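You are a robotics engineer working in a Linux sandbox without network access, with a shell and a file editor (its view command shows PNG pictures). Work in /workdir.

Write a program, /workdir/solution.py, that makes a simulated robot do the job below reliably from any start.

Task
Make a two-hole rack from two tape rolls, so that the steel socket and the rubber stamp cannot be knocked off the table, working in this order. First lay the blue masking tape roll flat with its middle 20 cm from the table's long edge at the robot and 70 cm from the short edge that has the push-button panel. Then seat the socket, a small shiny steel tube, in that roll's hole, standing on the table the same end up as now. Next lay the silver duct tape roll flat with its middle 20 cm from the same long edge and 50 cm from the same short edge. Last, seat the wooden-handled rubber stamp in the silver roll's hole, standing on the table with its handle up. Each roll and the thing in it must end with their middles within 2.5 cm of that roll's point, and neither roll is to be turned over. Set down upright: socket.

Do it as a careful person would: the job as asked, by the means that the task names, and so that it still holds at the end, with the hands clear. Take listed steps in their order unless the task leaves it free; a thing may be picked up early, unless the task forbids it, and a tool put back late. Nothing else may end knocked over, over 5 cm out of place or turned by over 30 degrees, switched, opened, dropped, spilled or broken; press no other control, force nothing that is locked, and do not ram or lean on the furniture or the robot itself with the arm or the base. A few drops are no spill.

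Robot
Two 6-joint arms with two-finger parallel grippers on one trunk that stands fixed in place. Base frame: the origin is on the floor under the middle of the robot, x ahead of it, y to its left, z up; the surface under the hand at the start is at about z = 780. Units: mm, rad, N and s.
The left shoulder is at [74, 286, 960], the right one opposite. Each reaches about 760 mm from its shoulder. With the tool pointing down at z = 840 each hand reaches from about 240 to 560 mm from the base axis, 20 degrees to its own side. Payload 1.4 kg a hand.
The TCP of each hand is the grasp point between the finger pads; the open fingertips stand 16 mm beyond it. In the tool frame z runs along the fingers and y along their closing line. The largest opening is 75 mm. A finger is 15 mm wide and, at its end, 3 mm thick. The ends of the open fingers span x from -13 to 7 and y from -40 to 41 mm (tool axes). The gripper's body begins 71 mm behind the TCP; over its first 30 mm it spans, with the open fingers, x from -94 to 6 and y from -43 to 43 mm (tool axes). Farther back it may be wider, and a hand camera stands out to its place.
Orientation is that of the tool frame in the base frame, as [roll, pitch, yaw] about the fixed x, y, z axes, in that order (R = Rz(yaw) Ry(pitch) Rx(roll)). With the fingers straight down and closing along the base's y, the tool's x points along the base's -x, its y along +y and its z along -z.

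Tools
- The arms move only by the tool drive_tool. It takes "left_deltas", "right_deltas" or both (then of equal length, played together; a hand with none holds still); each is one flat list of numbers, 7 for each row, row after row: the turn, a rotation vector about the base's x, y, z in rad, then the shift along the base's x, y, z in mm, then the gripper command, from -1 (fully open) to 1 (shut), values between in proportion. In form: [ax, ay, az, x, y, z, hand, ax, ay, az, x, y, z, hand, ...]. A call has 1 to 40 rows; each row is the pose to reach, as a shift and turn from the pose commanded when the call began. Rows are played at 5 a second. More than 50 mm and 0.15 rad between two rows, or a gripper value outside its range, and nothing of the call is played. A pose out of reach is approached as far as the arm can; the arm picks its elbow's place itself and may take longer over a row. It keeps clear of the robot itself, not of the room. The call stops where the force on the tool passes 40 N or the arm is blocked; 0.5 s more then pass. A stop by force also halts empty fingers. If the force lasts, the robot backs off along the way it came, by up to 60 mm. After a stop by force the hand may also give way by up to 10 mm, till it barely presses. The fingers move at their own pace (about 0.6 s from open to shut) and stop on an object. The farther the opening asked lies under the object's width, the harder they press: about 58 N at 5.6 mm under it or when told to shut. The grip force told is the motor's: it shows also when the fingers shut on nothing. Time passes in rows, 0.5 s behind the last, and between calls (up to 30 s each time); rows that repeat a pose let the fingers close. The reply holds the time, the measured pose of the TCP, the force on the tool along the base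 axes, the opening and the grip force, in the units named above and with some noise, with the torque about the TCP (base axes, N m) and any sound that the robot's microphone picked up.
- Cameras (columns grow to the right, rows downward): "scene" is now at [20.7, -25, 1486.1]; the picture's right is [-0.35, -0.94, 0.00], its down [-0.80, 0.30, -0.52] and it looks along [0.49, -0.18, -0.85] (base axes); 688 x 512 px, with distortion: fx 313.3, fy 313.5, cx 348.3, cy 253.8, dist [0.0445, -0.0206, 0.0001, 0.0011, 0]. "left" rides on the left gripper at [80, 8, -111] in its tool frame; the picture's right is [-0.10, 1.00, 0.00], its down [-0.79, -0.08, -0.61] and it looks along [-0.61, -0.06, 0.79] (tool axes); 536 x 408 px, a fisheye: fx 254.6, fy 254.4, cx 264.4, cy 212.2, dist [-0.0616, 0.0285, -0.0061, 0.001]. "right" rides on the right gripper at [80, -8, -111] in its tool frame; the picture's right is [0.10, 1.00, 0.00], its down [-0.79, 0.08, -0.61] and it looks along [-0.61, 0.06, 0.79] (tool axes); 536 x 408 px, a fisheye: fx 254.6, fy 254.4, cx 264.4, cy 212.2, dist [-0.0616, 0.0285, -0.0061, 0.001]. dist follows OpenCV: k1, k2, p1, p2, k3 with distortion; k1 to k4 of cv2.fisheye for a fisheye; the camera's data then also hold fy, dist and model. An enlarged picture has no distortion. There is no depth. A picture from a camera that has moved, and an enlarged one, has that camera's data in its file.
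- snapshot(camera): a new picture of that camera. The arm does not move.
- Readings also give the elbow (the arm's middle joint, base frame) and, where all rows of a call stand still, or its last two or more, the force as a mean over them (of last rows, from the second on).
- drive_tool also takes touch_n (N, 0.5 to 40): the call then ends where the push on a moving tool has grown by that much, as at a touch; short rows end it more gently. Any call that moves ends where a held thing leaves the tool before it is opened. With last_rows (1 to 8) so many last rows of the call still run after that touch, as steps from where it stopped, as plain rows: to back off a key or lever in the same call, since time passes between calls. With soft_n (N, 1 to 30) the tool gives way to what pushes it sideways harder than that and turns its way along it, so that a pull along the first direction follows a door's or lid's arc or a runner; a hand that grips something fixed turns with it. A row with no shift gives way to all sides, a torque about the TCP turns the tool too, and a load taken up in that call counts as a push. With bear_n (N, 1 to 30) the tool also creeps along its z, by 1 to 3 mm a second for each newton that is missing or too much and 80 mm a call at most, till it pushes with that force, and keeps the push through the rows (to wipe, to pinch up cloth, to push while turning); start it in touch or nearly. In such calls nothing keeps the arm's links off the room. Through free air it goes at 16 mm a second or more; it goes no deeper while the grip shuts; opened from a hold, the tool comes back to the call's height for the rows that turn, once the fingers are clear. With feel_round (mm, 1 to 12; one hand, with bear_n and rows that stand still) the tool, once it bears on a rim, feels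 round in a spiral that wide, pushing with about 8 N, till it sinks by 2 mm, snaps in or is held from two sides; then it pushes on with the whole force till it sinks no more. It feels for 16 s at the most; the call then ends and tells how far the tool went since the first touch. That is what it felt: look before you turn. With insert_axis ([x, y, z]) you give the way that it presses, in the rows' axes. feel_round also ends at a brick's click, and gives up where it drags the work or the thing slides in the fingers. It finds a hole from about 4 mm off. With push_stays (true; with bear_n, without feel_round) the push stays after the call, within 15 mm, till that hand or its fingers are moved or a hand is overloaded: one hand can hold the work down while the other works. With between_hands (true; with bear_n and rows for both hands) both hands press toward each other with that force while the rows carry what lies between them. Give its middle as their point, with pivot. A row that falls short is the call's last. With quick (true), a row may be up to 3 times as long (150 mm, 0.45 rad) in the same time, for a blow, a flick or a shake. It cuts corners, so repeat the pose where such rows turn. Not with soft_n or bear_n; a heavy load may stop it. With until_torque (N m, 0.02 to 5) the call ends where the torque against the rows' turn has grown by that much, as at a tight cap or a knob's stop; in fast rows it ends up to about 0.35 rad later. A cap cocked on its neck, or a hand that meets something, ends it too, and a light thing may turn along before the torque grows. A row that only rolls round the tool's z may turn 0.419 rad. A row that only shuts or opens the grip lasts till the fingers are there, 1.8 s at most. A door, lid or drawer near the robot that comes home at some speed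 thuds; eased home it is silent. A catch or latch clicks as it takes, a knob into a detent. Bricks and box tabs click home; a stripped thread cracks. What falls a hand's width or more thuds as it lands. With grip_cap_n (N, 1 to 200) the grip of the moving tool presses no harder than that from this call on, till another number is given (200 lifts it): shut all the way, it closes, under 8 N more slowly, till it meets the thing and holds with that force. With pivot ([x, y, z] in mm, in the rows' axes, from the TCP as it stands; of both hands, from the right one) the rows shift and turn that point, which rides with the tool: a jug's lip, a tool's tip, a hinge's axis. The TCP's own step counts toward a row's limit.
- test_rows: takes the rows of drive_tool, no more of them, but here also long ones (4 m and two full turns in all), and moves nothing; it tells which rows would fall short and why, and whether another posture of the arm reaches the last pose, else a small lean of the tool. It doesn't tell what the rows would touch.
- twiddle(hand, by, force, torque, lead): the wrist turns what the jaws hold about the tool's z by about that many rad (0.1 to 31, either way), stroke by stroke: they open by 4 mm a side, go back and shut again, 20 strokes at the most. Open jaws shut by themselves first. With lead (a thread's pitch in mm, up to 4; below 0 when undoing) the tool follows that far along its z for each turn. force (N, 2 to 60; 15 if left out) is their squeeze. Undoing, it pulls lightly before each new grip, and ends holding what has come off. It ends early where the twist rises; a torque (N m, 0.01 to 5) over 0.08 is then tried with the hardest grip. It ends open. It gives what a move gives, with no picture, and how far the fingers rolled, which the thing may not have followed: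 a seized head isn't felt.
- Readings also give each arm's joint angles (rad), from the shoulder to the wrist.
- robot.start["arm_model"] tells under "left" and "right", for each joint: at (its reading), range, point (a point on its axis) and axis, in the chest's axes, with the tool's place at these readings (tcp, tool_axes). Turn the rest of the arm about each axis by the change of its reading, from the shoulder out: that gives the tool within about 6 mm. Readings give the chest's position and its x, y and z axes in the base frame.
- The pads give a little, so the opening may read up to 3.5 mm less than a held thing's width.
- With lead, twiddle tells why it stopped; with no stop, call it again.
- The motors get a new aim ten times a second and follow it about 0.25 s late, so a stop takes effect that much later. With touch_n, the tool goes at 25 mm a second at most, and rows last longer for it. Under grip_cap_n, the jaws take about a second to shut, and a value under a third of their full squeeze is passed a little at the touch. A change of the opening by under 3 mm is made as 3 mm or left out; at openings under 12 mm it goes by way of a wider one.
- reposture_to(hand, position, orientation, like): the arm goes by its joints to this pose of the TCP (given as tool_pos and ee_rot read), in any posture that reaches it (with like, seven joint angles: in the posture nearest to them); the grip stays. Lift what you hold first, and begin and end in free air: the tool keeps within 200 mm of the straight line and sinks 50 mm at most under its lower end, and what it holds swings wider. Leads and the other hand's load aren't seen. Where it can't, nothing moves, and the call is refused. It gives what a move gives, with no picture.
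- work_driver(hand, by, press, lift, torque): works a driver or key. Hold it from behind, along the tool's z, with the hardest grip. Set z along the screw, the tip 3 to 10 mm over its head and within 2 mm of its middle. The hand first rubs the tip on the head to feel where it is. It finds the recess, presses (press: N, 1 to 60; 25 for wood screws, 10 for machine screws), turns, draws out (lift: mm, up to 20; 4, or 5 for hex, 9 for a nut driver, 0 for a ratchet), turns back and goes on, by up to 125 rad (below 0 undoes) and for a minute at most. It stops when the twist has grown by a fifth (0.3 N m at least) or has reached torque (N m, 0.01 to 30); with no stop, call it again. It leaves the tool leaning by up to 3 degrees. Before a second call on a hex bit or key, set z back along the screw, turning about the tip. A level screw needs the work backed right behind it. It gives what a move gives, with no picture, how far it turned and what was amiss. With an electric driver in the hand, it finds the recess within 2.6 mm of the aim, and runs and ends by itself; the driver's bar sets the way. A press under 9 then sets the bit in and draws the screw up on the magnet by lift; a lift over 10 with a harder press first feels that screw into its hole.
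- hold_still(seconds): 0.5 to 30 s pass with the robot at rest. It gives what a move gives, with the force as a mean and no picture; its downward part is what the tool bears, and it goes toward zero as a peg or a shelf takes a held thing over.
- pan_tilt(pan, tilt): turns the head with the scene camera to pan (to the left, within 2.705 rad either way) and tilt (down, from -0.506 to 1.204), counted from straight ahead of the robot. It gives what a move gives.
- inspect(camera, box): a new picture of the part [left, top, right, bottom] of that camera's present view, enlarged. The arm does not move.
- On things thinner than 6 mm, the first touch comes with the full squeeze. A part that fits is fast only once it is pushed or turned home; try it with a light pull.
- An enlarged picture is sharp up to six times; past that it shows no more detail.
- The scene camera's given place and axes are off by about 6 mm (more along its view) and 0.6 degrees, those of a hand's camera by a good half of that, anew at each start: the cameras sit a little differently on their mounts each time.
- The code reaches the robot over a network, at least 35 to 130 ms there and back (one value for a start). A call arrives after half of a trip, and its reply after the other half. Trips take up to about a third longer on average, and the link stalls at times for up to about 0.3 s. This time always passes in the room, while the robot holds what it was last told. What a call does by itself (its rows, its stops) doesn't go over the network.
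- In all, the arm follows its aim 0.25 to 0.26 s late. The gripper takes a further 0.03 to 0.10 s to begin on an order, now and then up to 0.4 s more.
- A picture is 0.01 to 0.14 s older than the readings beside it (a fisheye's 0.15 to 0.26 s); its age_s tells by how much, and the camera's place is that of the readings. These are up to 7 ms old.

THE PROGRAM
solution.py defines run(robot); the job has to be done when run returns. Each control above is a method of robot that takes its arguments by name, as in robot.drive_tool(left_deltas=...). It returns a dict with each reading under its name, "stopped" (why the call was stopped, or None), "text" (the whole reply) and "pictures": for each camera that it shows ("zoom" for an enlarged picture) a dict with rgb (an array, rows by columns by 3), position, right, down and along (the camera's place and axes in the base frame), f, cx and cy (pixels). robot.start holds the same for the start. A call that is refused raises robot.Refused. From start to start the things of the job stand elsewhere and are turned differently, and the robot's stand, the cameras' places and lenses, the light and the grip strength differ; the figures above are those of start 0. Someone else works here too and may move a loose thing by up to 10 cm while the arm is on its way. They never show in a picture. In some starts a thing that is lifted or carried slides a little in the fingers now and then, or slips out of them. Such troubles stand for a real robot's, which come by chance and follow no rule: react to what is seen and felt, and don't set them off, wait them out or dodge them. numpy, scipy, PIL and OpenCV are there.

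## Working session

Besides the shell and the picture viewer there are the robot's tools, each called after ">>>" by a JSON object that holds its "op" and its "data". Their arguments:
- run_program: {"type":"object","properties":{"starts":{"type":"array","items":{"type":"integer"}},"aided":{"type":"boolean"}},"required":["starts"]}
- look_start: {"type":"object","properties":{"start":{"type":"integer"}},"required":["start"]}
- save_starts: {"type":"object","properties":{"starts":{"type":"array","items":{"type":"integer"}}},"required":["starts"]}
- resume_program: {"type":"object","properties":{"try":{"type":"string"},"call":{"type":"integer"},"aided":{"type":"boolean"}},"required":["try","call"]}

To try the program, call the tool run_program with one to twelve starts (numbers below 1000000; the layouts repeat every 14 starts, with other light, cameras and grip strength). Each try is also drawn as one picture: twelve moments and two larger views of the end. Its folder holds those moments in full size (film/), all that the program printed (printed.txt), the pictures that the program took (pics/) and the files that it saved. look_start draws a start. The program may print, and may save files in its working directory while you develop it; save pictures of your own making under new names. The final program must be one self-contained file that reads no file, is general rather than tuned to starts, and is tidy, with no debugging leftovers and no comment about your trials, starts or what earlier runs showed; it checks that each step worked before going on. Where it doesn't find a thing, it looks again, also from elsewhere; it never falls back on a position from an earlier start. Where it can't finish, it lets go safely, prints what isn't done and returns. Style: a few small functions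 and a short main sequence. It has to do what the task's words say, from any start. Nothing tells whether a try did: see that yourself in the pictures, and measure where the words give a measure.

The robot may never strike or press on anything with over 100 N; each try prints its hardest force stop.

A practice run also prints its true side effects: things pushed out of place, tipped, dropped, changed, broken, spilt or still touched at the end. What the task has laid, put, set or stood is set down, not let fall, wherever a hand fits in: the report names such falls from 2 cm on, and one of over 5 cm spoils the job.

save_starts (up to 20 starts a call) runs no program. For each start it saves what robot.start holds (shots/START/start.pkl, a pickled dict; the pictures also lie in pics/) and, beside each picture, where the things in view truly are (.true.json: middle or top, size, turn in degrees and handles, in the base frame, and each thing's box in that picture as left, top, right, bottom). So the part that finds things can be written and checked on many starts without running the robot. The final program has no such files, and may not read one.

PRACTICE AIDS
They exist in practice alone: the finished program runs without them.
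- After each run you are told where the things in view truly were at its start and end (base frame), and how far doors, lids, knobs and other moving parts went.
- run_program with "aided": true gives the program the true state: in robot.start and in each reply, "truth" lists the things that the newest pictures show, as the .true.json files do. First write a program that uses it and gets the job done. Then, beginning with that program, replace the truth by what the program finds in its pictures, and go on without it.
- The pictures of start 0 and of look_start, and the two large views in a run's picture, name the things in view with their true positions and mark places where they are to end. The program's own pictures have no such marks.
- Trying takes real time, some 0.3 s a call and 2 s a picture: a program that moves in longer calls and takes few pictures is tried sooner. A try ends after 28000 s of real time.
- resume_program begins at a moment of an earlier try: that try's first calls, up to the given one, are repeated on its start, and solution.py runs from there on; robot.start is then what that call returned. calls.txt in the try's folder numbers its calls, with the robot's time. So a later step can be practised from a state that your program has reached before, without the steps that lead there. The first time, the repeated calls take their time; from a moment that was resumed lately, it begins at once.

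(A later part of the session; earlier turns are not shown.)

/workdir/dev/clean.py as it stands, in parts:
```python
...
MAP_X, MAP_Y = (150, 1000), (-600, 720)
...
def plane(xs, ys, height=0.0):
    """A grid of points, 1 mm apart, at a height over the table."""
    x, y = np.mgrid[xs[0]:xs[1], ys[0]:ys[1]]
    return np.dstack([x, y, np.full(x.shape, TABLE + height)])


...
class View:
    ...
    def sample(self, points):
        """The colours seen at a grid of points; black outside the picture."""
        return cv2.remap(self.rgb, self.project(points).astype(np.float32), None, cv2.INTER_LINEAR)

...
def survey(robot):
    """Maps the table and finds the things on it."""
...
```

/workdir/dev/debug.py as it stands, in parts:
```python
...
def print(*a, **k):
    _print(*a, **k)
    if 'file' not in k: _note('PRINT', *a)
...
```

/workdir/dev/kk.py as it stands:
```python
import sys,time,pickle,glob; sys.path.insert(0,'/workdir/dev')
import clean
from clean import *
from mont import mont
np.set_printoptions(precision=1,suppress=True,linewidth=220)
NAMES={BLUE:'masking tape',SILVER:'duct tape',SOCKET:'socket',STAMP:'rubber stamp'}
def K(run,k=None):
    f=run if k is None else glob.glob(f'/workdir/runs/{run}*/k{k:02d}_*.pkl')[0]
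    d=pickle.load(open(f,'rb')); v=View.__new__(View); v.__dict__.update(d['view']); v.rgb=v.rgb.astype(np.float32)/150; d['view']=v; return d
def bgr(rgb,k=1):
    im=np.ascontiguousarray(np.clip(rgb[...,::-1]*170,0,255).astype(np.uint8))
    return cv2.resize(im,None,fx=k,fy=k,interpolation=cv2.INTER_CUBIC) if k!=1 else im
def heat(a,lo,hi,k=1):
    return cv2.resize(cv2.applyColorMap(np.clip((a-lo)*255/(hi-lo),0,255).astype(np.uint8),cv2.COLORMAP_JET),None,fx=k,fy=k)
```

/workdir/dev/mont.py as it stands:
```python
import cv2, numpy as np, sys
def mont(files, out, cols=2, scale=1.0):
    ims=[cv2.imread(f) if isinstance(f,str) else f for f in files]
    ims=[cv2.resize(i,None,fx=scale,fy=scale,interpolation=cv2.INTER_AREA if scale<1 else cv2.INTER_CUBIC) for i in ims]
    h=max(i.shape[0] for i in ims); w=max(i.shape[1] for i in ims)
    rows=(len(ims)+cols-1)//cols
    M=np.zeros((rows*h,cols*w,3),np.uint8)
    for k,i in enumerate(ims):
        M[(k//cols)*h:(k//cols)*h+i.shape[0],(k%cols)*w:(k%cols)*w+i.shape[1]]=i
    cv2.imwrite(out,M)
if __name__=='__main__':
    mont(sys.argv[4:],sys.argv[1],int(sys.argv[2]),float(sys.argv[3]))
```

```bash
cd /workdir && awk '/PLAN rubber/{p=1} p' runs/010_start11/notes.txt | cut -c1-250 | head -60; grep -h "STOP" runs/010_*/notes.txt | cut -c1-300
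```

```text
[144 t=232] PLAN rubber stamp left [752.1 129.3 841. ] tilt 64.0 head -14 -> [513.2  77.5 841. ] tilt 64.0 head -26 2.0s
[145 t=240]   grip 61 61.4 0.0 [ 150.4  591.6 1021.4] tilt 11.5 head 73
[147 t=250]   follow left 2 [702.5 139.7 897.6] tilt 63.0 head -14 off [-2.5 -1.2 -5.5] [ 0.2  0.9 -0.2] F [-6.1, 0.4, 1.2] w 61.4 
[148 t=250] look k17 left [701.8 154.3 901.7] tilt 63.7 head -12 error [-0.7 14.6  4.1] [-0.8 -0.5  1.8] w 61.4 1.1s
[148 t=250]   find rubber stamp [750.5 129.  780. ] tilt 0.0 head 95 near [752.1 129.3 780. ] true [748.0, 114.0, 819.0] tilt 0 yaw -90.0 z [780.0, 858.0] 0.1s
[149 t=253]   follow left 1 [731.1 134.7 869.8] tilt 64.5 head -14 off [0.2 0.9 3. ] [-0.4 -0.4  0.2] F [-7.9, 2.6, 1.0] w 61.4 
[150 t=254]   follow left 1 [731.8 134.3 867.2] tilt 64.3 head -14 off [0.9 0.5 0.4] [-0.3 -0.2  0. ] F [-8.4, 1.9, 0.9] w 61.4 
[151 t=254] look k18 left [731.1 135.4 867.8] tilt 64.5 head -13 error [-1.4 15.7  4.7] [-0.5 -0.8  2.1] w 61.4 1.0s
[151 t=254]   find rubber stamp [751.6 128.9 780. ] tilt 0.0 head 91 near [752.1 129.3 780. ] true [748.0, 114.0, 819.0] tilt 0 yaw -90.0 z [780.0, 858.0] 0.1s
[152 t=256]   follow left 1 [750.9 129.8 840.3] tilt 63.9 head -14 off [-0.7  0.9 -0.7] [0.3 0.1 0.2] F [-8.6, 1.6, 0.8] w 61.4 
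[153 t=258]   grip 0 29.4 53.6 [751.8 129.2 840.1] tilt 63.9 head -14
[153 t=258] TAKEN rubber stamp [54.  -0.7 26.4] [-89.8   0.5 -44.1]
[154 t=259]   follow left 1 [751.6 129.4 861.8] tilt 63.1 head -14 off [-0.2  0.2 -8.3] [ 0.4  0.7 -0.2] F [11.5, -2.9, -3.8] w 29.4 true [747.0, 114.0, 839.0] tilt 1 yaw -90.0 z [800.0, 878.0]
[155 t=260]   follow left 1 [752.2 129.1 871.5] tilt 63.7 head -14 off [ 0.4 -0.1  1.4] [-0.2  0.2  0.2] F [1.3, -0.2, -1.9] w 29.4 true [748.0, 113.0, 849.0] tilt 0 yaw -90.0 z [810.0, 888.0]
[156 t=263]   follow left 10 [519.2  77.1 884.3] tilt 65.7 head -25 off [ 5.7 -0.7 14.2] [-0.4 -1.8  0.6] F [4.6, -0.9, -2.0] w 29.4 true [516.0, 62.0, 865.0] tilt 2 yaw -102.0 z [825.0, 904.0]
[159 t=267]   grip 45.4 45.6 0.0 [519.4  77.4 884.1] tilt 65.7 head -25
[160 t=268]   follow left 1 [515.2  76.7 897.3] tilt 65.6 head -26 off [-4.2 -0.7 -1.8] [-0.2  0.2 -0.3] F [1.2, -0.7, -2.5] w 45.6 
[161 t=269]   follow left 1 [483.9  95.1 949.9] tilt 65.7 head -26 off [1.7 0.4 0.3] [-0.3  0.1 -0.3] F [3.5, -1.8, -1.5] w 45.6 
[162 t=271]   follow left 1 [ 422.4  122.1 1018.8] tilt 66.0 head -26 off [-0.3 -0.2  3.3] [-0.1 -0.3 -0.3] F [3.0, -0.8, 1.0] w 45.6 
[163 t=278]   follow left 2 [ 145.7  589.4 1013.9] tilt 10.7 head 73 off [-4.3 -0.6 -6.1] [-0.6  0.7  0.6] F [-0.2, -2.9, -0.7] w 45.6 
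[163 t=278] PRINT the left hand camera does not recognise the table
[171 t=279] SURVEY k19 5.8s points [array([ 515.1, -116.9]), array([513.7,  83.1])] eye [  31.5    7.7 1487.2]
[171 t=279]     blue masking tape roll [ 516.  -119.3  780. ] tilt 0.0 head -0 true [511.0, -132.0, 792.0] tilt 0 yaw 96.0 z [780.0, 805.0]
[171 t=279]     silver duct tape roll [452.2  80.6 780. ] tilt 0.0 head -0 true [449.0, 68.0, 804.0] tilt 0 yaw 153.0 z [780.0, 828.0]
[171 t=279]     socket [ 517.8 -119.8  780. ] tilt 0.0 head -0 true [512.0, -133.0, 794.0] tilt 0 yaw -99.0 z [780.0, 808.0]
[171 t=279]     rubber stamp [577.3  69.3 780. ] tilt 0.0 head 176 true [592.0, 50.0, 796.0] tilt 89 yaw -65.0 z [779.0, 812.0]
[171 t=279] PLAN silver duct tape roll left [421.6  43.  814. ] tilt 35.0 head -29 -> [485.5  43.7 814. ] tilt 35.0 head -26 2.5s
[172 t=289]   grip 49.5 49.6 0.0 [ 145.6  589.7 1014. ] tilt 10.7 head 73
[173 t=297]   follow left 2 [396.4  57.7 898.5] tilt 35.1 head -30 off [ 1.8 -0.4  1.9] [ 0.  -0.1 -0.8] F [0.3, -0.6, 1.8] w 49.6 
[174 t=297] look k20 left [396.2  68.4 903.2] tilt 36.4 head -28 error [-0.2 10.7  4.7] [-0.  -1.5  1.7] w 49.6 1.7s
[174 t=297]   find silver duct tape roll [452.3  80.6 780. ] tilt 0.0 head -0 near [452.2  80.6 780. ] true [449.0, 68.0, 804.0] tilt 0 yaw 153.0 z [780.0, 828.0] 0.0s
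[175 t=300]   follow left 1 [408.6  50.1 846.8] tilt 34.7 head -29 off [-1.9  0.8 -1.7] [0.3 0.2 0. ] F [-3.0, 1.8, 1.0] w 49.6 
[176 t=301]   follow left 1 [410.8  50.3 848.3] tilt 34.9 head -29 off [ 0.3  1.  -0.2] [0.  0.1 0. ] F [-3.7, 1.9, 0.3] w 49.6 
[177 t=301] look k21 left [411.4  50.9 847.9] tilt 34.9 head -29 error [ 0.4 11.3  4.3] [ 0.  -1.5  1.7] w 49.6 1.8s
[177 t=301]   find silver duct tape roll [452.5  80.6 780. ] tilt 0.0 head -0 near [452.2  80.6 780. ] true [449.0, 68.0, 804.0] tilt 0 yaw 153.0 z [780.0, 828.0] 0.0s
[178 t=304]   follow left 1 [420.8  43.7 812.7] tilt 34.7 head -29 off [-1.1  0.6 -1.3] [ 0.3  0.2 -0.1] F [-2.9, 2.3, 0.6] w 49.6 
[179 t=306]   grip 0 21.1 54.0 [422.7  43.6 813.1] tilt 35.1 head -29
[179 t=306] TAKEN silver duct tape roll [12.4 47.  31.5] [-57.5  -0.4 -81.8]
[180 t=307]   follow left 1 [416.4  47.1 861.6] tilt 32.6 head -29 off [ -6.3   3.5 -11.5] [ 1.1  2.3 -0.1] F [0.3, 0.1, -5.8] w 21.1 true [435.0, 74.0, 851.0] tilt 2 yaw 163.0 z [824.0, 878.0]
[181 t=308]   follow left 1 [422.1  43.6 872.5] tilt 34.9 head -29 off [-0.6  0.  -0.6] [0.1 0.2 0.2] F [1.4, 0.1, -4.5] w 21.1 true [441.0, 71.0, 863.0] tilt 0 yaw 163.0 z [838.0, 887.0]
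[182 t=310]   follow left 3 [483.9  43.5 873.6] tilt 35.1 head -26 off [-2.4 -0.8  0.5] [-0.2  0.  -0. ] F [-5.2, 2.8, -2.1] w 21.1 true [500.0, 70.0, 864.0] tilt 0 yaw 167.0 z [840.0, 888.0]
[183 t=310] look k22 left [483.6  43.  873. ] tilt 34.8 head -26 error [ 0.1 10.8  3.7] [ 0.1 -1.2  1.6] w 21.1 1.8s
[184 t=313]   follow left 1 [494.1  39.  840.1] tilt 37.7 head -26 off [ 7.8 -5.2 15. ] [-1.2 -2.3 -0.2] F [-1.1, -0.2, 2.9] w 21.1 true [511.0, 66.0, 832.0] tilt 3 yaw 166.0 z [804.0, 859.0]
[185 t=314]   follow left 1 [494.9  39.2 838.5] tilt 37.9 head -26 off [ 8.6 -5.  13.4] [-1.2 -2.5  0. ] F [-6.3, 2.5, 4.5] w 21.1 true [512.0, 66.0, 831.0] tilt 4 yaw 167.0 z [804.0, 859.0]
[186 t=315]   follow left 1 [495.   38.6 837.5] tilt 37.8 head -25 off [ 8.7 -5.6 12.4] [-0.9 -2.5  0.1] F [-5.7, 2.1, 6.9] w 21.1 true [513.0, 66.0, 831.0] tilt 4 yaw 167.0 z [803.0, 859.0]
[187 t=316]   follow left 1 [495.3  39.  836.3] tilt 37.8 head -26 off [ 9.  -5.2 11.2] [-0.8 -2.6 -0.1] F [-4.9, 0.1, 8.9] w 20.8 true [513.0, 66.0, 831.0] tilt 4 yaw 166.0 z [803.0, 859.0]
[188 t=317]   grip 36.8 36.9 0.3 [480.8  50.6 803.4] tilt 32.0 head -25
[189 t=318]   follow left 1 [472.7  56.5 807.2] tilt 29.6 head -25 off [ -8.1   5.9 -11.2] [ 0.9  2.2 -0. ] F [1.7, -3.0, -2.2] w 36.9 
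[190 t=320]   follow left 1 [457.9  61.9 895.1] tilt 32.4 head -25 off [-1.4  1.1  6.5] [-0.3 -0.3  0.1] F [2.2, -0.5, -1.4] w 36.9 
[191 t=321]   follow left 1 [424.6  76.4 982.6] tilt 32.1 head -25 off [-0.2 -0.7 -3.2] [-0.  -0.1  0.1] F [-0.2, 0.1, -1.8] w 36.9 
[192 t=328]   follow left 2 [ 150.1  589.8 1023.7] tilt 11.3 head 72 off [ 0.1 -0.2  3.7] [-0.2 -0.  -0.4] F [-1.4, -6.4, -5.7] w 36.9 
[192 t=328] PRINT the left hand does not get to its place
[200 t=329] SURVEY k23 6.2s points [array([ 509. , -129.6]), array([507.5,  70.4])] eye [  31.5    7.7 1471.5]
[200 t=329]     blue masking tape roll [ 504.9 -116.4  780. ] tilt 0.0 head -0 true [511.0, -132.0, 792.0] tilt 0 yaw 96.0 z [780.0, 805.0]
[200 t=329]     silver duct tape roll [492.7  82.  780. ] tilt 0.0 head -0 true [502.0, 70.0, 820.0] tilt 18 yaw 165.0 z [775.0, 864.0]
[200 t=329]     socket [ 506.6 -116.8  780. ] tilt 0.0 head -0 true [512.0, -133.0, 794.0] tilt 0 yaw -99.0 z [780.0, 808.0]
[200 t=329]     rubber stamp [565.9  68.5 780. ] tilt 0.0 head -179 true [595.0, 51.0, 796.0] tilt 89 yaw -66.0 z [779.0, 812.0]
[200 t=329] PLAN blue masking tape roll right [ 517.6 -162.   801. ] tilt 25.0 head 22 -> [ 520.4 -175.5  801. ] tilt 25.0 head 21 2.7s
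[201 t=340]   grip 48 48.0 0.0 [ 151.5 -592.5 1021.7] tilt 11.1 head -72
[202 t=348]   follow right 2 [ 496.9 -167.8  891.6] tilt 25.4 head 22 off [0.4 2.9 3.3] [ 0.9 -0.  -0.1] F [-0.3, -0.9, 1.6] w 48.0 
[178 t=296] STOP/SOUND drive_tool stopped in row 5 (right hand): the held thing left the tool; the commanded pose is now the measured one ["right joints allow a turn about the tool's z of: [2.094, -2.094]", 'stopped in row 5 (right hand): the held thing left the tool; the commanded pose is now the m
[99 t=176] STOP/SOUND drive_tool stopped in row 5 (left hand): the held thing left the tool; the commanded pose is now the measured one ["left joints allow a turn about the tool's z of: [2.269, -1.92]", 'stopped in row 5 (left hand): the held thing left the tool; the commanded pose is now the measur
```

```bash
cd /workdir && cat > dev/t21.py <<'E'
from kk import *
ims=[]
for s in (6,10,11,3,9,13):
    d=K(f'010_start{s}/'[:-1]+'/' if False else sorted(glob.glob(f'runs/010_start{s}/k*survey.pkl'))[3]); top=d['view']
    im=bgr(top.sample(plane(MAP_X,MAP_Y)))
    for x,y,_,r in d['boxes']: cv2.circle(im,(int(y-MAP_Y[0]),int(x-MAP_X[0])),3,(0,0,255),-1)
    ims.append(im[::-1,::-1])
mont(ims,'dev/m1.png',3,.48)
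E
python3 dev/t21.py; grep -B6 -A22 STOP runs/010_start9/notes.txt | cut -c1-230;  grep -B6 -A16 STOP runs/010_start13/notes.txt | cut -c1-230
```

```text
[94 t=166]   find silver duct tape roll [409.8 287.9 780. ] tilt 0.0 head -0 near [409.9 287.9 780. ] true [420.0, 294.0, 804.0] tilt 0 yaw -144.0 z [780.0, 828.0] 0.1s
[95 t=170]   follow left 1 [401.9 240.8 813.7] tilt 24.8 head -2 off [-0.6  0.4 -0.3] [-0.1  0.2  0.1] F [0.5, -0.8, 0.9] w 49.1 
[96 t=171]   grip 0 20.7 58.6 [402.  240.7 813.7] tilt 24.8 head -2
[96 t=171] TAKEN silver duct tape roll [ 8.6 47.6 32.9] [-41.9  -0.4 -90.8]
[97 t=172]   follow left 1 [393.7 241.5 835.7] tilt 22.9 head -2 off [-8.3  0.8 -8. ] [0.2 1.9 0.1] F [-0.6, 0.0, -4.2] w 20.7 true [410.0, 293.0, 827.0] tilt 3 yaw -142.0 z [800.0, 854.0]
[98 t=174]   follow left 1 [401.7 240.5 843. ] tilt 24.6 head -2 off [-0.3 -0.2 -0.7] [-0.3  0.2  0. ] F [0.6, -0.3, -5.4] w 20.7 true [418.0, 291.0, 833.0] tilt 1 yaw -142.0 z [807.0, 859.0]
[99 t=176] STOP/SOUND drive_tool stopped in row 5 (left hand): the held thing left the tool; the commanded pose is now the measured one ["left joints allow a turn about the tool's z of: [2.269, -1.92]", 'stopped in row 5 (left han
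[100 t=177]   grip 36 35.9 0.0 [423.4 136.7 851.6] tilt 27.1 head -17
[101 t=178]   follow left 1 [421.4 137.2 863.9] tilt 26.5 head -17 off [-2.   0.5 -2.7] [0.3 0.4 0. ] F [-1.1, 0.6, -2.0] w 35.9 
[102 t=179]   follow left 1 [406.1 143.3 939.1] tilt 27.2 head -17 off [2.3 0.8 0.4] [-0.  -0.1 -0.1] F [-1.5, -0.1, -4.6] w 35.9 
[103 t=181]   follow left 1 [ 372.8  150.6 1038.2] tilt 27.5 head -17 off [ 0.4 -1.3 -0.8] [-0.2 -0.4  0.1] F [4.9, -0.5, 1.0] w 35.9 
[104 t=187]   follow left 2 [ 150.   591.9 1022.3] tilt 11.7 head 72 off [0.  1.9 2.3] [ 0.1 -0.4 -0.4] F [-0.8, -0.7, -1.0] w 35.9 
[104 t=187] PRINT the left arm was stopped: stopped in row 5 (left hand): the held thing left the tool; the commanded pose is now the measured one
[112 t=188] SURVEY k12 5.4s points [array([451.4, -88. ]), array([450.8, 112. ])] eye [  31.6    7.8 1490.5]
[112 t=188]     blue masking tape roll [449. -90. 780.] tilt 0.0 head -0 true [458.0, -83.0, 792.0] tilt 0 yaw 134.0 z [780.0, 805.0]
[112 t=188]     silver duct tape roll [425.7 227.9 780. ] tilt 0.0 head -0 true [435.0, 234.0, 804.0] tilt 0 yaw -151.0 z [780.0, 828.0]
[112 t=188]     socket [449.5 -93.1 780. ] tilt 0.0 head -0 true [458.0, -86.0, 794.0] tilt 0 yaw 142.0 z [780.0, 808.0]
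[112 t=188]     rubber stamp [660.1  41.7 780. ] tilt 0.0 head 90 true [669.0, 48.0, 819.0] tilt 0 yaw -90.0 z [780.0, 858.0]
[112 t=188] PLAN silver duct tape roll left [411.  182.1 814. ] tilt 25.0 head -11 -> [425.   71.4 814. ] tilt 25.0 head -26 2.5s
[113 t=198]   grip 49.5 49.1 0.1 [ 149.4  591.8 1022.2] tilt 11.6 head 73
[114 t=206]   follow left 2 [388.8 187.2 902.9] tilt 24.7 head -11 off [0.2 0.7 1.6] [0.7 0.2 0.5] F [-2.1, -0.5, 0.3] w 49.1 
[115 t=206] look k13 left [378.4 185.9 902. ] tilt 22.6 head -11 error [-10.4  -1.3  -0.9] [ 2.9  1.7 -0.3] w 49.1 1.9s
[115 t=206]   find silver duct tape roll [425.5 227.9 780. ] tilt 0.0 head -0 near [425.7 227.9 780. ] true [435.0, 234.0, 804.0] tilt 0 yaw -151.0 z [780.0, 828.0] 0.0s
[116 t=210]   follow left 1 [400.2 183.9 849. ] tilt 25.0 head -11 off [-1.2 -0.  -1.4] [-0.3  0.1 -0.2] F [-1.2, -0.5, 1.6] w 49.1 
[117 t=210] look k14 left [400.4 182.9 848.1] tilt 25.0 head -11 error [-10.2  -2.3  -1.8] [ 2.9  1.8 -0.1] w 49.1 2.1s
[117 t=210]   find silver duct tape roll [425.6 227.9 780. ] tilt 0.0 head -0 near [425.7 227.9 780. ] true [435.0, 234.0, 804.0] tilt 0 yaw -151.0 z [780.0, 828.0] 0.0s
[118 t=213]   follow left 1 [411.3 181.4 815.7] tilt 25.2 head -11 off [ 0.3 -0.8  1.7] [-0.1 -0.2  0.2] F [-0.8, 0.2, 1.8] w 49.1 
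[119 t=215]   grip 0 20.3 58.7 [410.8 182.2 814.2] tilt 25.0 head -11
[119 t=215] TAKEN silver duct tape roll [ 9.  47.8 33.5] [-42.2  -0.1 -90.7]
[174 t=290]   follow right 1 [387.2  40.5 847. ] tilt 35.0 head 40 off [-0.   0.4 -1.4] [ 0.1  0.1 -0.2] F [-0.2, 0.4, 2.9] w 49.7 
[175 t=290] look k20 right [387.6  39.9 847. ] tilt 34.8 head 40 error [-3.2  4.8 -2.2] [-0.1  0.5 -3.1] w 49.7 1.7s
[175 t=290]   find silver duct tape roll [434.5  17.6 780. ] tilt 0.0 head -0 near [434.3  17.7 780. ] true [436.0, 11.0, 804.0] tilt 0 yaw -7.0 z [780.0, 828.0] 0.1s
[176 t=293]   follow right 1 [396.7  46.6 813.1] tilt 34.8 head 40 off [-0.5 -2.  -0.9] [-0.   0.3  0.1] F [0.2, 1.0, 0.1] w 49.7 
[177 t=294]   grip 0 20.6 59.1 [398.7  48.3 814.1] tilt 35.3 head 40
[177 t=294] TAKEN silver duct tape roll [ 13.6 -46.7  32. ] [-57.7   0.3 -81.6]
[178 t=296] STOP/SOUND drive_tool stopped in row 5 (right hand): the held thing left the tool; the commanded pose is now the measured one ["right joints allow a turn about the tool's z of: [2.094, -2.094]", 'stopped in row 5 (righ
[179 t=297]   grip 36 36.0 0.1 [392.8  45.  878.7] tilt 33.9 head 41
[180 t=298]   follow right 1 [393.2  44.4 891. ] tilt 33.5 head 41 off [ 0.4 -0.6 -2.7] [-0.3  0.4  0. ] F [-0.4, 0.8, -2.5] w 36.0 
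[181 t=300]   follow right 1 [374.1  28.5 963.4] tilt 34.3 head 41 off [0.1 0.2 0.4] [ 0.2 -0.4  0.2] F [0.6, -1.4, -1.7] w 36.0 
[182 t=301]   follow right 1 [ 342.8    2.7 1059.9] tilt 34.3 head 41 off [-1.2  1.1  0.9] [ 0.3 -0.3 -0. ] F [0.5, -0.5, -3.1] w 36.0 
[183 t=308]   follow right 2 [ 149.6 -592.  1022.4] tilt 11.6 head -73 off [-0.4 -2.   2.4] [-0.3  0.2 -0.2] F [0.3, -0.6, 0.8] w 36.0 
[183 t=308] PRINT the right arm was stopped: stopped in row 5 (right hand): the held thing left the tool; the commanded pose is now the measured one
[191 t=309] SURVEY k21 4.5s points [array([ 507.4, -173.3]), array([508. ,  26.7])] eye [  31.6    7.8 1497.3]
[191 t=309]     blue masking tape roll [ 507.4 -174.8  780. ] tilt 0.0 head -0 true [510.0, -182.0, 792.0] tilt 0 yaw -166.0 z [780.0, 805.0]
[191 t=309]     silver duct tape roll [426.3  11.5 780. ] tilt 0.0 head -0 true [428.0, 4.0, 804.0] tilt 0 yaw 0.0 z [780.0, 828.0]
[191 t=309]     socket [ 512.9 -173.1  780. ] tilt 0.0 head -0 true [515.0, -180.0, 794.0] tilt 0 yaw -73.0 z [780.0, 808.0]
[191 t=309]     rubber stamp [512.2  24.2 780. ] tilt 0.0 head -66 true [513.0, 17.0, 819.0] tilt 0 yaw -83.0 z [780.0, 858.0]
[191 t=309] PLAN silver duct tape roll right [389.   42.4 814. ] tilt 35.0 head 40 -> [473.1  60.3 814. ] tilt 35.0 head 36 2.0s
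[192 t=318]   grip 49.5 49.0 0.1 [ 149.5 -591.6 1022.2] tilt 11.4 head -73
[193 t=326]   follow right 2 [366.9  22.4 896.3] tilt 35.1 head 40 off [ 1.5  0.  -0.3] [ 0.2  0.  -0.1] F [-1.2, 0.8, 2.1] w 49.0 
[194 t=326] look k22 right [363.4  27.6 894.3] tilt 34.8 head 37 error [-3.5  5.2 -2. ] [ 0.   0.4 -3. ] w 49.0 1.6s
[194 t=326]   find silver duct tape roll [426.2  11.3 780. ] tilt 0.0 head -0 near [426.3  11.5 780. ] true [428.0, 4.0, 804.0] tilt 0 yaw 0.0 z [780.0, 828.0] 0.0s
```

View /workdir/dev/m1.png

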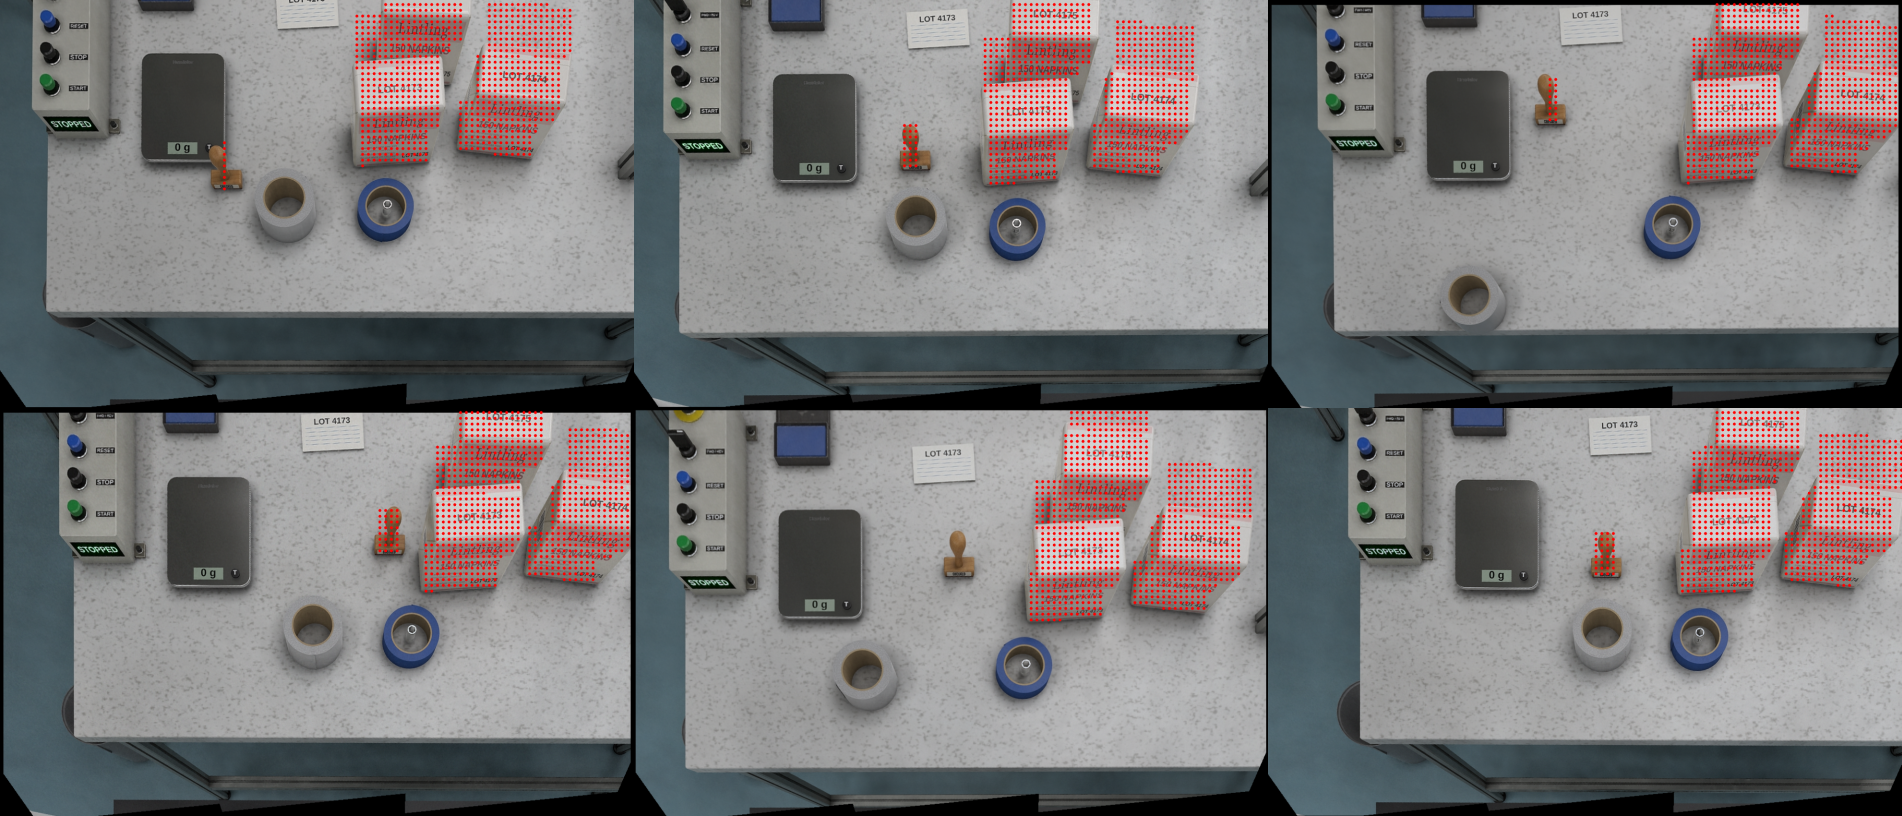

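```bash
cd /workdir && cat > dev/slides.py <<'E'
import re,sys,glob,numpy as np
np.set_printoptions(precision=0,suppress=True,linewidth=200)
num=lambda s:np.array([float(x) for x in re.findall(r'-?\d+\.?\d*',s)])
for f in sorted(glob.glob(f'runs/{sys.argv[1]}*/notes.txt'),key=lambda f:int(re.search(r'start(\d+)',f)[1])):
    print('==',f[5:-10]); cur=None
    def flush():
        if cur and cur['d']:
            d=np.array(cur['d']); print('  ',cur['name'][:8].ljust(8),cur['plan'],'lift %3.0f'%(max(cur['z'])-780),'dz',d[0,2].round(),d[1:,2].min().round() if len(d)>1 else '',d[-1,2].round(),'tilt',max(cur['t']),'w',cur['w'][0],cur['w'][-1],'low',cur['low'],*cur['x'])
    for l in open(f):
        if ' PLAN ' in l:
            flush(); m=re.search(r'PLAN (.*) (left|right) .*?tilt (\S+)',l); cur=dict(name=m[1],plan=m[2][0]+m[3][:2],d=[],z=[],t=[],w=[],low=[],x=[])
        m=re.search(r'follow \w+ \d+ (\[.*?\]).* w (\S+) true (\[.*?\]) tilt (\d+).* z (\[.*?\])',l)
        if m and cur: cur['d'].append(num(m[3])-num(m[1])); cur['z'].append(num(m[5])[0]); cur['t'].append(int(m[4])); cur['w'].append(m[2])
        if 'LOWERED' in l: cur['low'].append(round(float(l.split()[-1])))
        if 'PRINT' in l and cur: cur['x'].append('| '+l.split('PRINT')[1].strip()[:90])
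    flush()
E
python3 dev/slides.py 010
```

```text
== 010_start0
   blue mas r25 lift  29 dz -6.0 -6.0 -6.0 tilt 2 w 17.2 17.2 low [0]
   socket   r25 lift  45 dz -5.0 -6.0 -6.0 tilt 1 w 16.0 16.0 low [0]
   silver d l25 lift  30 dz -10.0 -10.0 -7.0 tilt 3 w 20.7 20.7 low [-1]
   rubber s r52 lift  75 dz -22.0 -22.0 -21.0 tilt 5 w 29.6 29.6 low [-1] | done
== 010_start1
   blue mas r25 lift  31 dz -9.0 -9.0 -7.0 tilt 1 w 18.3 18.3 low [-1]
   socket   r25 lift  46 dz -8.0 -8.0 -7.0 tilt 1 w 18.3 18.3 low [0]
   silver d l25 lift  35 dz -7.0 -7.0 -4.0 tilt 4 w 20.1 20.1 low [-1]
   rubber s r45 lift  75 dz -24.0 -26.0 -23.0 tilt 4 w 29.7 29.7 low [42, -2] | done
== 010_start3
   blue mas r25 lift  30 dz -9.0 -9.0 -8.0 tilt 1 w 17.6 17.6 low [0]
   socket   r25 lift  51 dz -8.0 -7.0 -6.0 tilt 1 w 17.6 17.6 low [-1]
   silver d l25 lift  29 dz -9.0 -11.0 -7.0 tilt 2 w 20.9 20.9 low [0]
   rubber s r58 lift  60 dz -25.0 -25.0 -22.0 tilt 3 w 29.9 29.9 low [0]
   silver d r35 lift  74 dz -14.0 -14.0 -12.0 tilt 4 w 19.8 19.1 low [3] | done
== 010_start4
   blue mas r25 lift  29 dz -8.0 -10.0 -8.0 tilt 1 w 17.7 17.7 low [1]
   socket   r45 lift  51 dz -9.0 -6.0 -4.0 tilt 3 w 15.9 15.9 low [-3]
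   silver d l25 lift  29 dz -8.0 -10.0 -7.0 tilt 4 w 20.6 20.0 low [3]
   rubber s l58 lift  69 dz -26.0 -26.0 -23.0 tilt 5 w 29.6 29.6 low [-1] | done
== 010_start6
   blue mas r25 lift  32 dz -9.0 -9.0 -7.0 tilt 2 w 18.7 18.6 low [-1]
   socket   l45 lift  43 dz -10.0 -12.0 -9.0 tilt 2 w 15.9 15.9 low [0]
   silver d l25 lift  28 dz -10.0 -11.0 -8.0 tilt 3 w 21.1 21.0 low [-1]
   rubber s l35 lift  63 dz -21.0 -22.0 -20.0 tilt 3 w 29.7 29.6 low [47, 46, 45, 46] | the rubber stamp does not come down on the table | not found: ['rubber stamp']
== 010_start7
   blue mas r25 lift  30 dz -8.0 -9.0 -6.0 tilt 1 w 18.6 18.5 low [-1]
   socket   r35 lift  49 dz -9.0 -8.0 -7.0 tilt 3 w 16.0 15.9 low [-1]
   silver d l25 lift  28 dz -8.0 -8.0 -6.0 tilt 4 w 20.0 20.0 low [0]
   rubber s l58 lift  58 dz -23.0 -23.0 -22.0 tilt 4 w 29.8 29.8 low [2]
   silver d r35 lift  69 dz -11.0 -12.0 -10.0 tilt 3 w 21.1 21.1 low [0] | done
== 010_start8
   blue mas r25 lift  30 dz -7.0 -8.0 -6.0 tilt 2 w 16.1 16.1 low [0]
   socket   r25 lift  47 dz -8.0 -8.0 -6.0 tilt 1 w 18.4 18.4 low [-1]
   silver d l25 lift  27 dz -7.0 -10.0 -7.0 tilt 4 w 20.2 20.2 low [0]
   rubber s r52 lift  75 dz -22.0 -23.0 -20.0 tilt 4 w 29.7 29.7 low [-3] | done
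== 010_start9
   blue mas r25 lift  24 dz -11.0 -10.0 -9.0 tilt 3 w 16.0 15.6 low [5]
   socket   l25 lift  44 dz -9.0 -10.0 -7.0 tilt 2 w 17.2 17.2 low [0]
   silver d l25 lift  27 dz -9.0 -10.0 -10.0 tilt 3 w 20.7 20.7 low [] | the left arm was stopped: stopped in row 5 (left hand): the held thing left the tool; the 
   silver d l25 lift  29 dz -11.0 -11.0 -9.0 tilt 2 w 20.3 20.3 low [0]
   rubber s l52 lift  80 dz -26.0 -27.0 -25.0 tilt 5 w 30.0 30.0 low [0] | done
== 010_start10
   blue mas r25 lift  33 dz -8.0 -7.0 -6.0 tilt 1 w 18.6 18.6 low [-1]
   socket   r25 lift  49 dz -8.0 -8.0 -6.0 tilt 2 w 15.9 15.9 low [-1]
   silver d l25 lift  27 dz -10.0 -10.0 -7.0 tilt 3 w 21.1 21.0 low [-1]
   rubber s l45 lift  60 dz -23.0 -21.0 -20.0 tilt 2 w 28.6 28.6 low [0]
   silver d r45 lift  70 dz -13.0 -13.0 -7.0 tilt 4 w 21.3 21.2 low [] | the right hand does not get to its place | not found: ['rubber stamp']
== 010_start11
   blue mas r25 lift  29 dz -9.0 -12.0 -7.0 tilt 3 w 16.1 16.1 low [0]
   socket   r25 lift  47 dz -10.0 -10.0 -8.0 tilt 2 w 18.0 15.8 low [-1]
   silver d l25 lift  28 dz -9.0 -11.0 -8.0 tilt 2 w 19.5 19.2 low [-1]
   rubber s l64 lift  45 dz -23.0 -22.0 -19.0 tilt 2 w 29.4 29.4 low [] | the left hand camera does not recognise the table
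   silver d l35 lift  60 dz -11.0 -10.0 -5.0 tilt 4 w 21.1 20.8 low [] | the left hand does not get to its place
   blue mas r25 lift  51 dz -6.0 -6.0 -2.0 tilt 2 w 17.1 17.1 low [-4]
   blue mas r25 lift  50 dz -10.0 -10.0 -8.0 tilt 1 w 17.1 17.1 low [0]
== 010_start12
   blue mas r25 lift  30 dz -8.0 -8.0 -7.0 tilt 2 w 17.5 17.5 low [0]
   socket   r25 lift  48 dz -11.0 -11.0 -8.0 tilt 1 w 18.2 18.2 low [-1]
   silver d l25 lift  28 dz -7.0 -9.0 -6.0 tilt 4 w 20.0 20.0 low [0]
   rubber s l45 lift  70 dz -23.0 -26.0 -25.0 tilt 3 w 29.5 29.5 low [-2] | done
== 010_start13
   blue mas r25 lift  30 dz -6.0 -7.0 -4.0 tilt 2 w 18.5 18.5 low [-1]
   socket   r25 lift  52 dz -7.0 -7.0 -4.0 tilt 1 w 18.2 18.2 low [-2]
   silver d l25 lift  31 dz -11.0 -13.0 -11.0 tilt 3 w 19.6 19.6 low [0]
   rubber s r58 lift  60 dz -22.0 -23.0 -19.0 tilt 3 w 29.7 29.7 low [0]
   silver d r35 lift  74 dz -9.0 -10.0 -7.0 tilt 3 w 19.9 19.9 low [-1] | done
```

```bash
cd /workdir && cat > dev/entry.py <<'E'
import re,sys,glob,numpy as np
np.set_printoptions(precision=0,suppress=True,linewidth=200)
num=lambda s:np.array([float(x) for x in re.findall(r'-?\d+\.?\d*',s)])
for f in sorted(glob.glob(f'runs/{sys.argv[1]}*/notes.txt'),key=lambda f:int(re.search(r'start(\d+)',f)[1])):
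    on=False; out=[]
    for l in open(f):
        m=re.search(r'    silver duct tape roll (\[.*?\]).* true (\[.*?\])',l)
        if m and 'find' not in l: roll=num(m[2])[:2]
        if ' PLAN ' in l: on='rubber' in l
        m=re.search(r'follow \w+ \d+ (\[.*?\]).* w (\S+) true (\[.*?\]) tilt (\d+) yaw (\S+) z (\[.*?\])',l)
        if m and on:
            d=num(m[3])[:2]-roll; z=num(m[6])[0]; yaw=np.radians(float(m[5]))
            if np.hypot(*d)<20 and 818<z<838:
                a,b=d@[np.cos(yaw),np.sin(yaw)],d@[-np.sin(yaw),np.cos(yaw)]
                out.append(f'z{z:.0f}:{d[0]:.0f},{d[1]:.0f}(gap {38-np.hypot(abs(a)+30,abs(b)+12):.0f})')
    print(f[5:-10],*out[:9])
E
python3 dev/entry.py 010;  awk '/PLAN rubber/{p=1} p' runs/010_start1/notes.txt | cut -c1-250 | sed -n 12,42p; grep "  silver" runs/010_start1/notes.txt | tail -2
```

```text
010_start0 z835:0,1(gap 5) z835:1,3(gap 3) z832:0,4(gap 2) z823:0,2(gap 4) z820:1,4(gap 2)
010_start1 z833:3,-1(gap 3) z829:-1,1(gap 4) z827:0,4(gap 2) z825:0,4(gap 2) z824:2,6(gap -0) z824:2,6(gap -0) z830:-6,-3(gap 2) z835:2,0(gap 4) z828:2,-1(gap 4)
010_start3 z835:-5,4(gap -1) z836:1,0(gap 5) z828:1,-2(gap 4) z825:2,1(gap 5) z822:4,2(gap 3)
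010_start4 z835:-1,2(gap 4) z833:1,2(gap 4) z827:1,1(gap 5) z824:4,-1(gap 2) z819:2,1(gap 5)
010_start6 z837:0,-3(gap 3) z832:2,-1(gap 4) z828:3,-1(gap 4) z825:2,-1(gap 4) z825:4,-2(gap 3) z825:4,-2(gap 3) z831:-4,2(gap 3) z834:2,-1(gap 4) z829:1,-1(gap 5)
010_start7 z827:-5,-1(gap 2) z832:-2,-2(gap 3) z835:-1,-1(gap 4) z828:-1,-1(gap 4) z824:0,-2(gap 4)
010_start8 z837:1,1(gap 5) z837:0,0(gap 6) z831:0,-1(gap 5) z827:0,1(gap 5) z820:0,-1(gap 5)
010_start9 z836:2,-2(gap 3) z833:3,-3(gap 2) z827:2,-3(gap 2) z822:2,-4(gap 1)
010_start10 z819:13,3(gap -4) z832:-4,2(gap 2) z835:1,0(gap 5) z829:3,1(gap 3) z826:4,1(gap 3) z821:4,-1(gap 3)
010_start11 z825:6,-2(gap 2)
010_start12 z836:0,-1(gap 5) z835:-2,-1(gap 4) z830:0,-2(gap 4) z827:3,-4(gap 1) z821:1,-2(gap 4)
010_start13 z820:7,-4(gap -1) z829:-6,2(gap 1) z835:0,1(gap 5) z829:0,1(gap 5) z825:1,2(gap 4) z820:2,-1(gap 4)
[132 t=235]   follow right 1 [ 680.2 -202.1  841.3] tilt 44.9 head 9 off [-1.9  0.4  0.3] [-0.1  0.1  0.1] F [-6.1, -1.8, 1.0] w 61.2 
[133 t=236]   grip 0 29.7 58.7 [ 680.9 -201.8  841. ] tilt 44.9 head 9
[133 t=236] TAKEN rubber stamp [42.2 -0.8 44. ] [-70.6  -0.2 -70.9]
[134 t=238]   follow right 1 [ 679.7 -203.3  898.5] tilt 43.3 head 9 off [ -1.2  -1.5 -12.5] [-0.4  1.6  0. ] F [4.3, 0.6, -2.7] w 29.7 true [676.0, -192.0, 874.0] tilt 2 yaw -90.0 z [834.0, 913.0]
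[135 t=239]   follow right 1 [ 680.7 -202.2  917.5] tilt 45.7 head 9 off [-0.2 -0.4  6.5] [ 0.3 -0.8 -0. ] F [3.4, 1.2, -0.7] w 29.7 true [679.0, -191.0, 894.0] tilt 0 yaw -90.0 z [854.0, 933.0]
[136 t=240]   follow right 1 [ 681.3 -202.2  917.6] tilt 45.4 head 9 off [ 0.4 -0.4  6.6] [ 0.2 -0.5 -0.4] F [-2.5, -1.8, -0.7] w 29.7 true [679.0, -191.0, 894.0] tilt 0 yaw -90.0 z [855.0, 934.0]
[137 t=241]   follow right 1 [ 680.5 -201.2  906.4] tilt 44.4 head 9 off [-0.4  0.6 -4.6] [-0.4  0.4  0.2] F [-3.2, -1.0, -0.5] w 29.7 true [678.0, -191.0, 883.0] tilt 1 yaw -90.0 z [843.0, 922.0]
[138 t=245]   follow right 13 [508.6  60.5 914.7] tilt 45.1 head 39 off [-1.5  0.7  3.7] [0.3 0.  0.3] F [-4.4, -4.4, -1.8] w 29.7 true [505.0, 76.0, 889.0] tilt 2 yaw -60.0 z [849.0, 929.0]
[139 t=245] look k16 right [508.6  65.9 912.8] tilt 44.2 head 39 error [  0.8 -10.7   2. ] [ 1.9 -0.2  2. ] w 29.7 1.6s
[139 t=245]   fit 0.93 [505.3  65.  850.8] tilt 4.9 head 115 guess [508.8  66.2 851.8] tilt 1.2 head 119 true [505.0, 76.0, 889.0] tilt 2 yaw -60.0 z [849.0, 929.0]
[140 t=248]   follow right 1 [511.2  58.2 898.3] tilt 47.3 head 38 off [ 1.7 -2.5 -3.8] [-0.5  0.5 -0.6] F [7.4, 5.7, -1.5] w 29.7 true [510.0, 68.0, 874.0] tilt 3 yaw -61.0 z [833.0, 914.0]
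[141 t=249]   follow right 1 [509.2  60.6 902.5] tilt 48.5 head 39 off [-0.3 -0.1  0.4] [ 0.3 -0.5  0.4] F [5.1, 4.2, -0.4] w 29.7 true [509.0, 70.0, 878.0] tilt 4 yaw -60.0 z [838.0, 919.0]
[142 t=249] look k17 right [509.7  60.  901.8] tilt 48.3 head 39 error [  1.3 -11.3   1.3] [ 1.5 -0.1  2. ] w 29.7 1.4s
[142 t=249]   fit 0.96 [514.   60.7 837.6] tilt 2.8 head 120 guess [512.2  59.1 839.7] tilt 0.4 head 115 true [509.0, 70.0, 878.0] tilt 4 yaw -60.0 z [838.0, 919.0]
[143 t=251]   follow right 1 [511.9  60.5 909.2] tilt 46.5 head 38 off [1.8 0.2 4.9] [ 0.5 -0.7 -0.3] F [-4.0, -4.3, -0.7] w 29.7 true [509.0, 73.0, 887.0] tilt 2 yaw -60.0 z [847.0, 927.0]
[144 t=252]   follow right 1 [510.4  60.2 903.7] tilt 45.8 head 39 off [ 0.3 -0.1 -0.6] [ 0.1 -0.2  0.2] F [-2.5, -1.4, -0.3] w 29.7 true [507.0, 72.0, 881.0] tilt 2 yaw -60.0 z [841.0, 921.0]
[145 t=253]   follow right 1 [509.6  58.  892.3] tilt 44.3 head 38 off [-0.5 -2.3 -6.4] [-0.9  0.9 -0.2] F [-1.5, -1.6, 0.6] w 29.7 true [506.0, 70.0, 869.0] tilt 1 yaw -60.0 z [829.0, 909.0]
[146 t=254]   follow right 1 [509.3  63.5 890.4] tilt 45.9 head 39 off [-0.8  3.2  3.1] [ 0.4 -0.1  0.2] F [8.7, 7.0, -0.6] w 29.7 true [507.0, 73.0, 867.0] tilt 1 yaw -60.0 z [827.0, 906.0]
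[147 t=255]   follow right 1 [510.9  60.7 887.2] tilt 45.8 head 38 off [0.8 0.4 1.8] [ 0.3 -0.1 -0.1] F [-1.8, -0.6, 0.8] w 29.7 true [507.0, 73.0, 865.0] tilt 1 yaw -60.0 z [825.0, 904.0]
[148 t=256]   follow right 1 [512.6  62.  886.6] tilt 46.6 head 38 off [2.5 1.7 4.4] [ 0.7 -0.7 -0.1] F [0.2, 1.3, 2.7] w 29.7 true [509.0, 75.0, 864.0] tilt 2 yaw -60.0 z [824.0, 904.0]
[149 t=258]   follow right 1 [512.1  62.4 886.4] tilt 46.6 head 39 off [2.  2.1 4.8] [ 0.7 -0.8  0. ] F [0.9, 1.4, 3.0] w 29.7 true [509.0, 75.0, 864.0] tilt 2 yaw -60.0 z [824.0, 904.0]
[150 t=258] LOWERED 42.050952114882875
[151 t=259]   follow right 1 [505.6  54.4 894. ] tilt 43.3 head 38 off [-4.5 -5.9 -7.4] [-1.7  1.6 -0.2] F [-0.7, 0.6, -3.2] w 29.7 true [501.0, 66.0, 870.0] tilt 2 yaw -60.0 z [830.0, 910.0]
[152 t=260]   follow right 1 [508.1  61.  903.4] tilt 45.1 head 39 off [-2.   0.7  2. ] [-0.3  0.4  0.2] F [0.7, 0.6, -2.0] w 29.7 true [506.0, 71.0, 880.0] tilt 1 yaw -60.0 z [840.0, 919.0]
[153 t=262]   follow right 1 [512.1  61.3 905.5] tilt 46.4 head 39 off [2.  1.  4.1] [ 0.7 -0.5  0.1] F [5.0, 4.7, -0.4] w 29.7 true [508.0, 74.0, 882.0] tilt 2 yaw -60.0 z [842.0, 922.0]
[154 t=262]   follow right 1 [509.5  61.2 902.8] tilt 45.7 head 38 off [-0.6  0.9  1.4] [ 0.  -0.1 -0.2] F [-3.1, -4.0, -0.5] w 29.7 true [508.0, 71.0, 880.0] tilt 2 yaw -61.0 z [840.0, 920.0]
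[155 t=262] look k18 right [509.7  61.4 903.6] tilt 45.9 head 38 error [  1.5 -11.1   2.1] [ 1.8 -0.2  1.9] w 29.7 1.4s
[155 t=262]   fit 0.90 [511.7  61.2 838.7] tilt 1.0 head 120 guess [511.3  61.1 839.3] tilt 0.3 head 120 true [508.0, 71.0, 880.0] tilt 2 yaw -61.0 z [840.0, 920.0]
[156 t=265]   follow right 1 [509.9  60.  903.1] tilt 45.0 head 39 off [-0.7  0.2 -1.9] [0.  0.2 0.2] F [-4.5, -3.0, -1.0] w 29.7 true [505.0, 72.0, 879.0] tilt 0 yaw -60.0 z [840.0, 919.0]
[157 t=265] look k19 right [507.7  62.3 902.9] tilt 45.1 head 39 error [-0.7 -8.8  1.9] [ 1.8 -0.2  2.1] w 29.7 1.5s
[157 t=265]   fit 0.93 [508.7  62.2 838.7] tilt 0.5 head 121 guess [508.5  62.3 838. ] tilt 0.2 head 120 true [505.0, 72.0, 879.0] tilt 0 yaw -60.0 z [840.0, 919.0]
[123 t=203]     silver duct tape roll [511.5  59.7 780. ] tilt 0.0 head -0 true [507.0, 69.0, 804.0] tilt 0 yaw -95.0 z [780.0, 828.0]
[187 t=298]     silver duct tape roll [511.3  59.7 780. ] tilt 0.0 head -0 true [507.0, 69.0, 804.0] tilt 0 yaw -95.0 z [780.0, 828.0]
```

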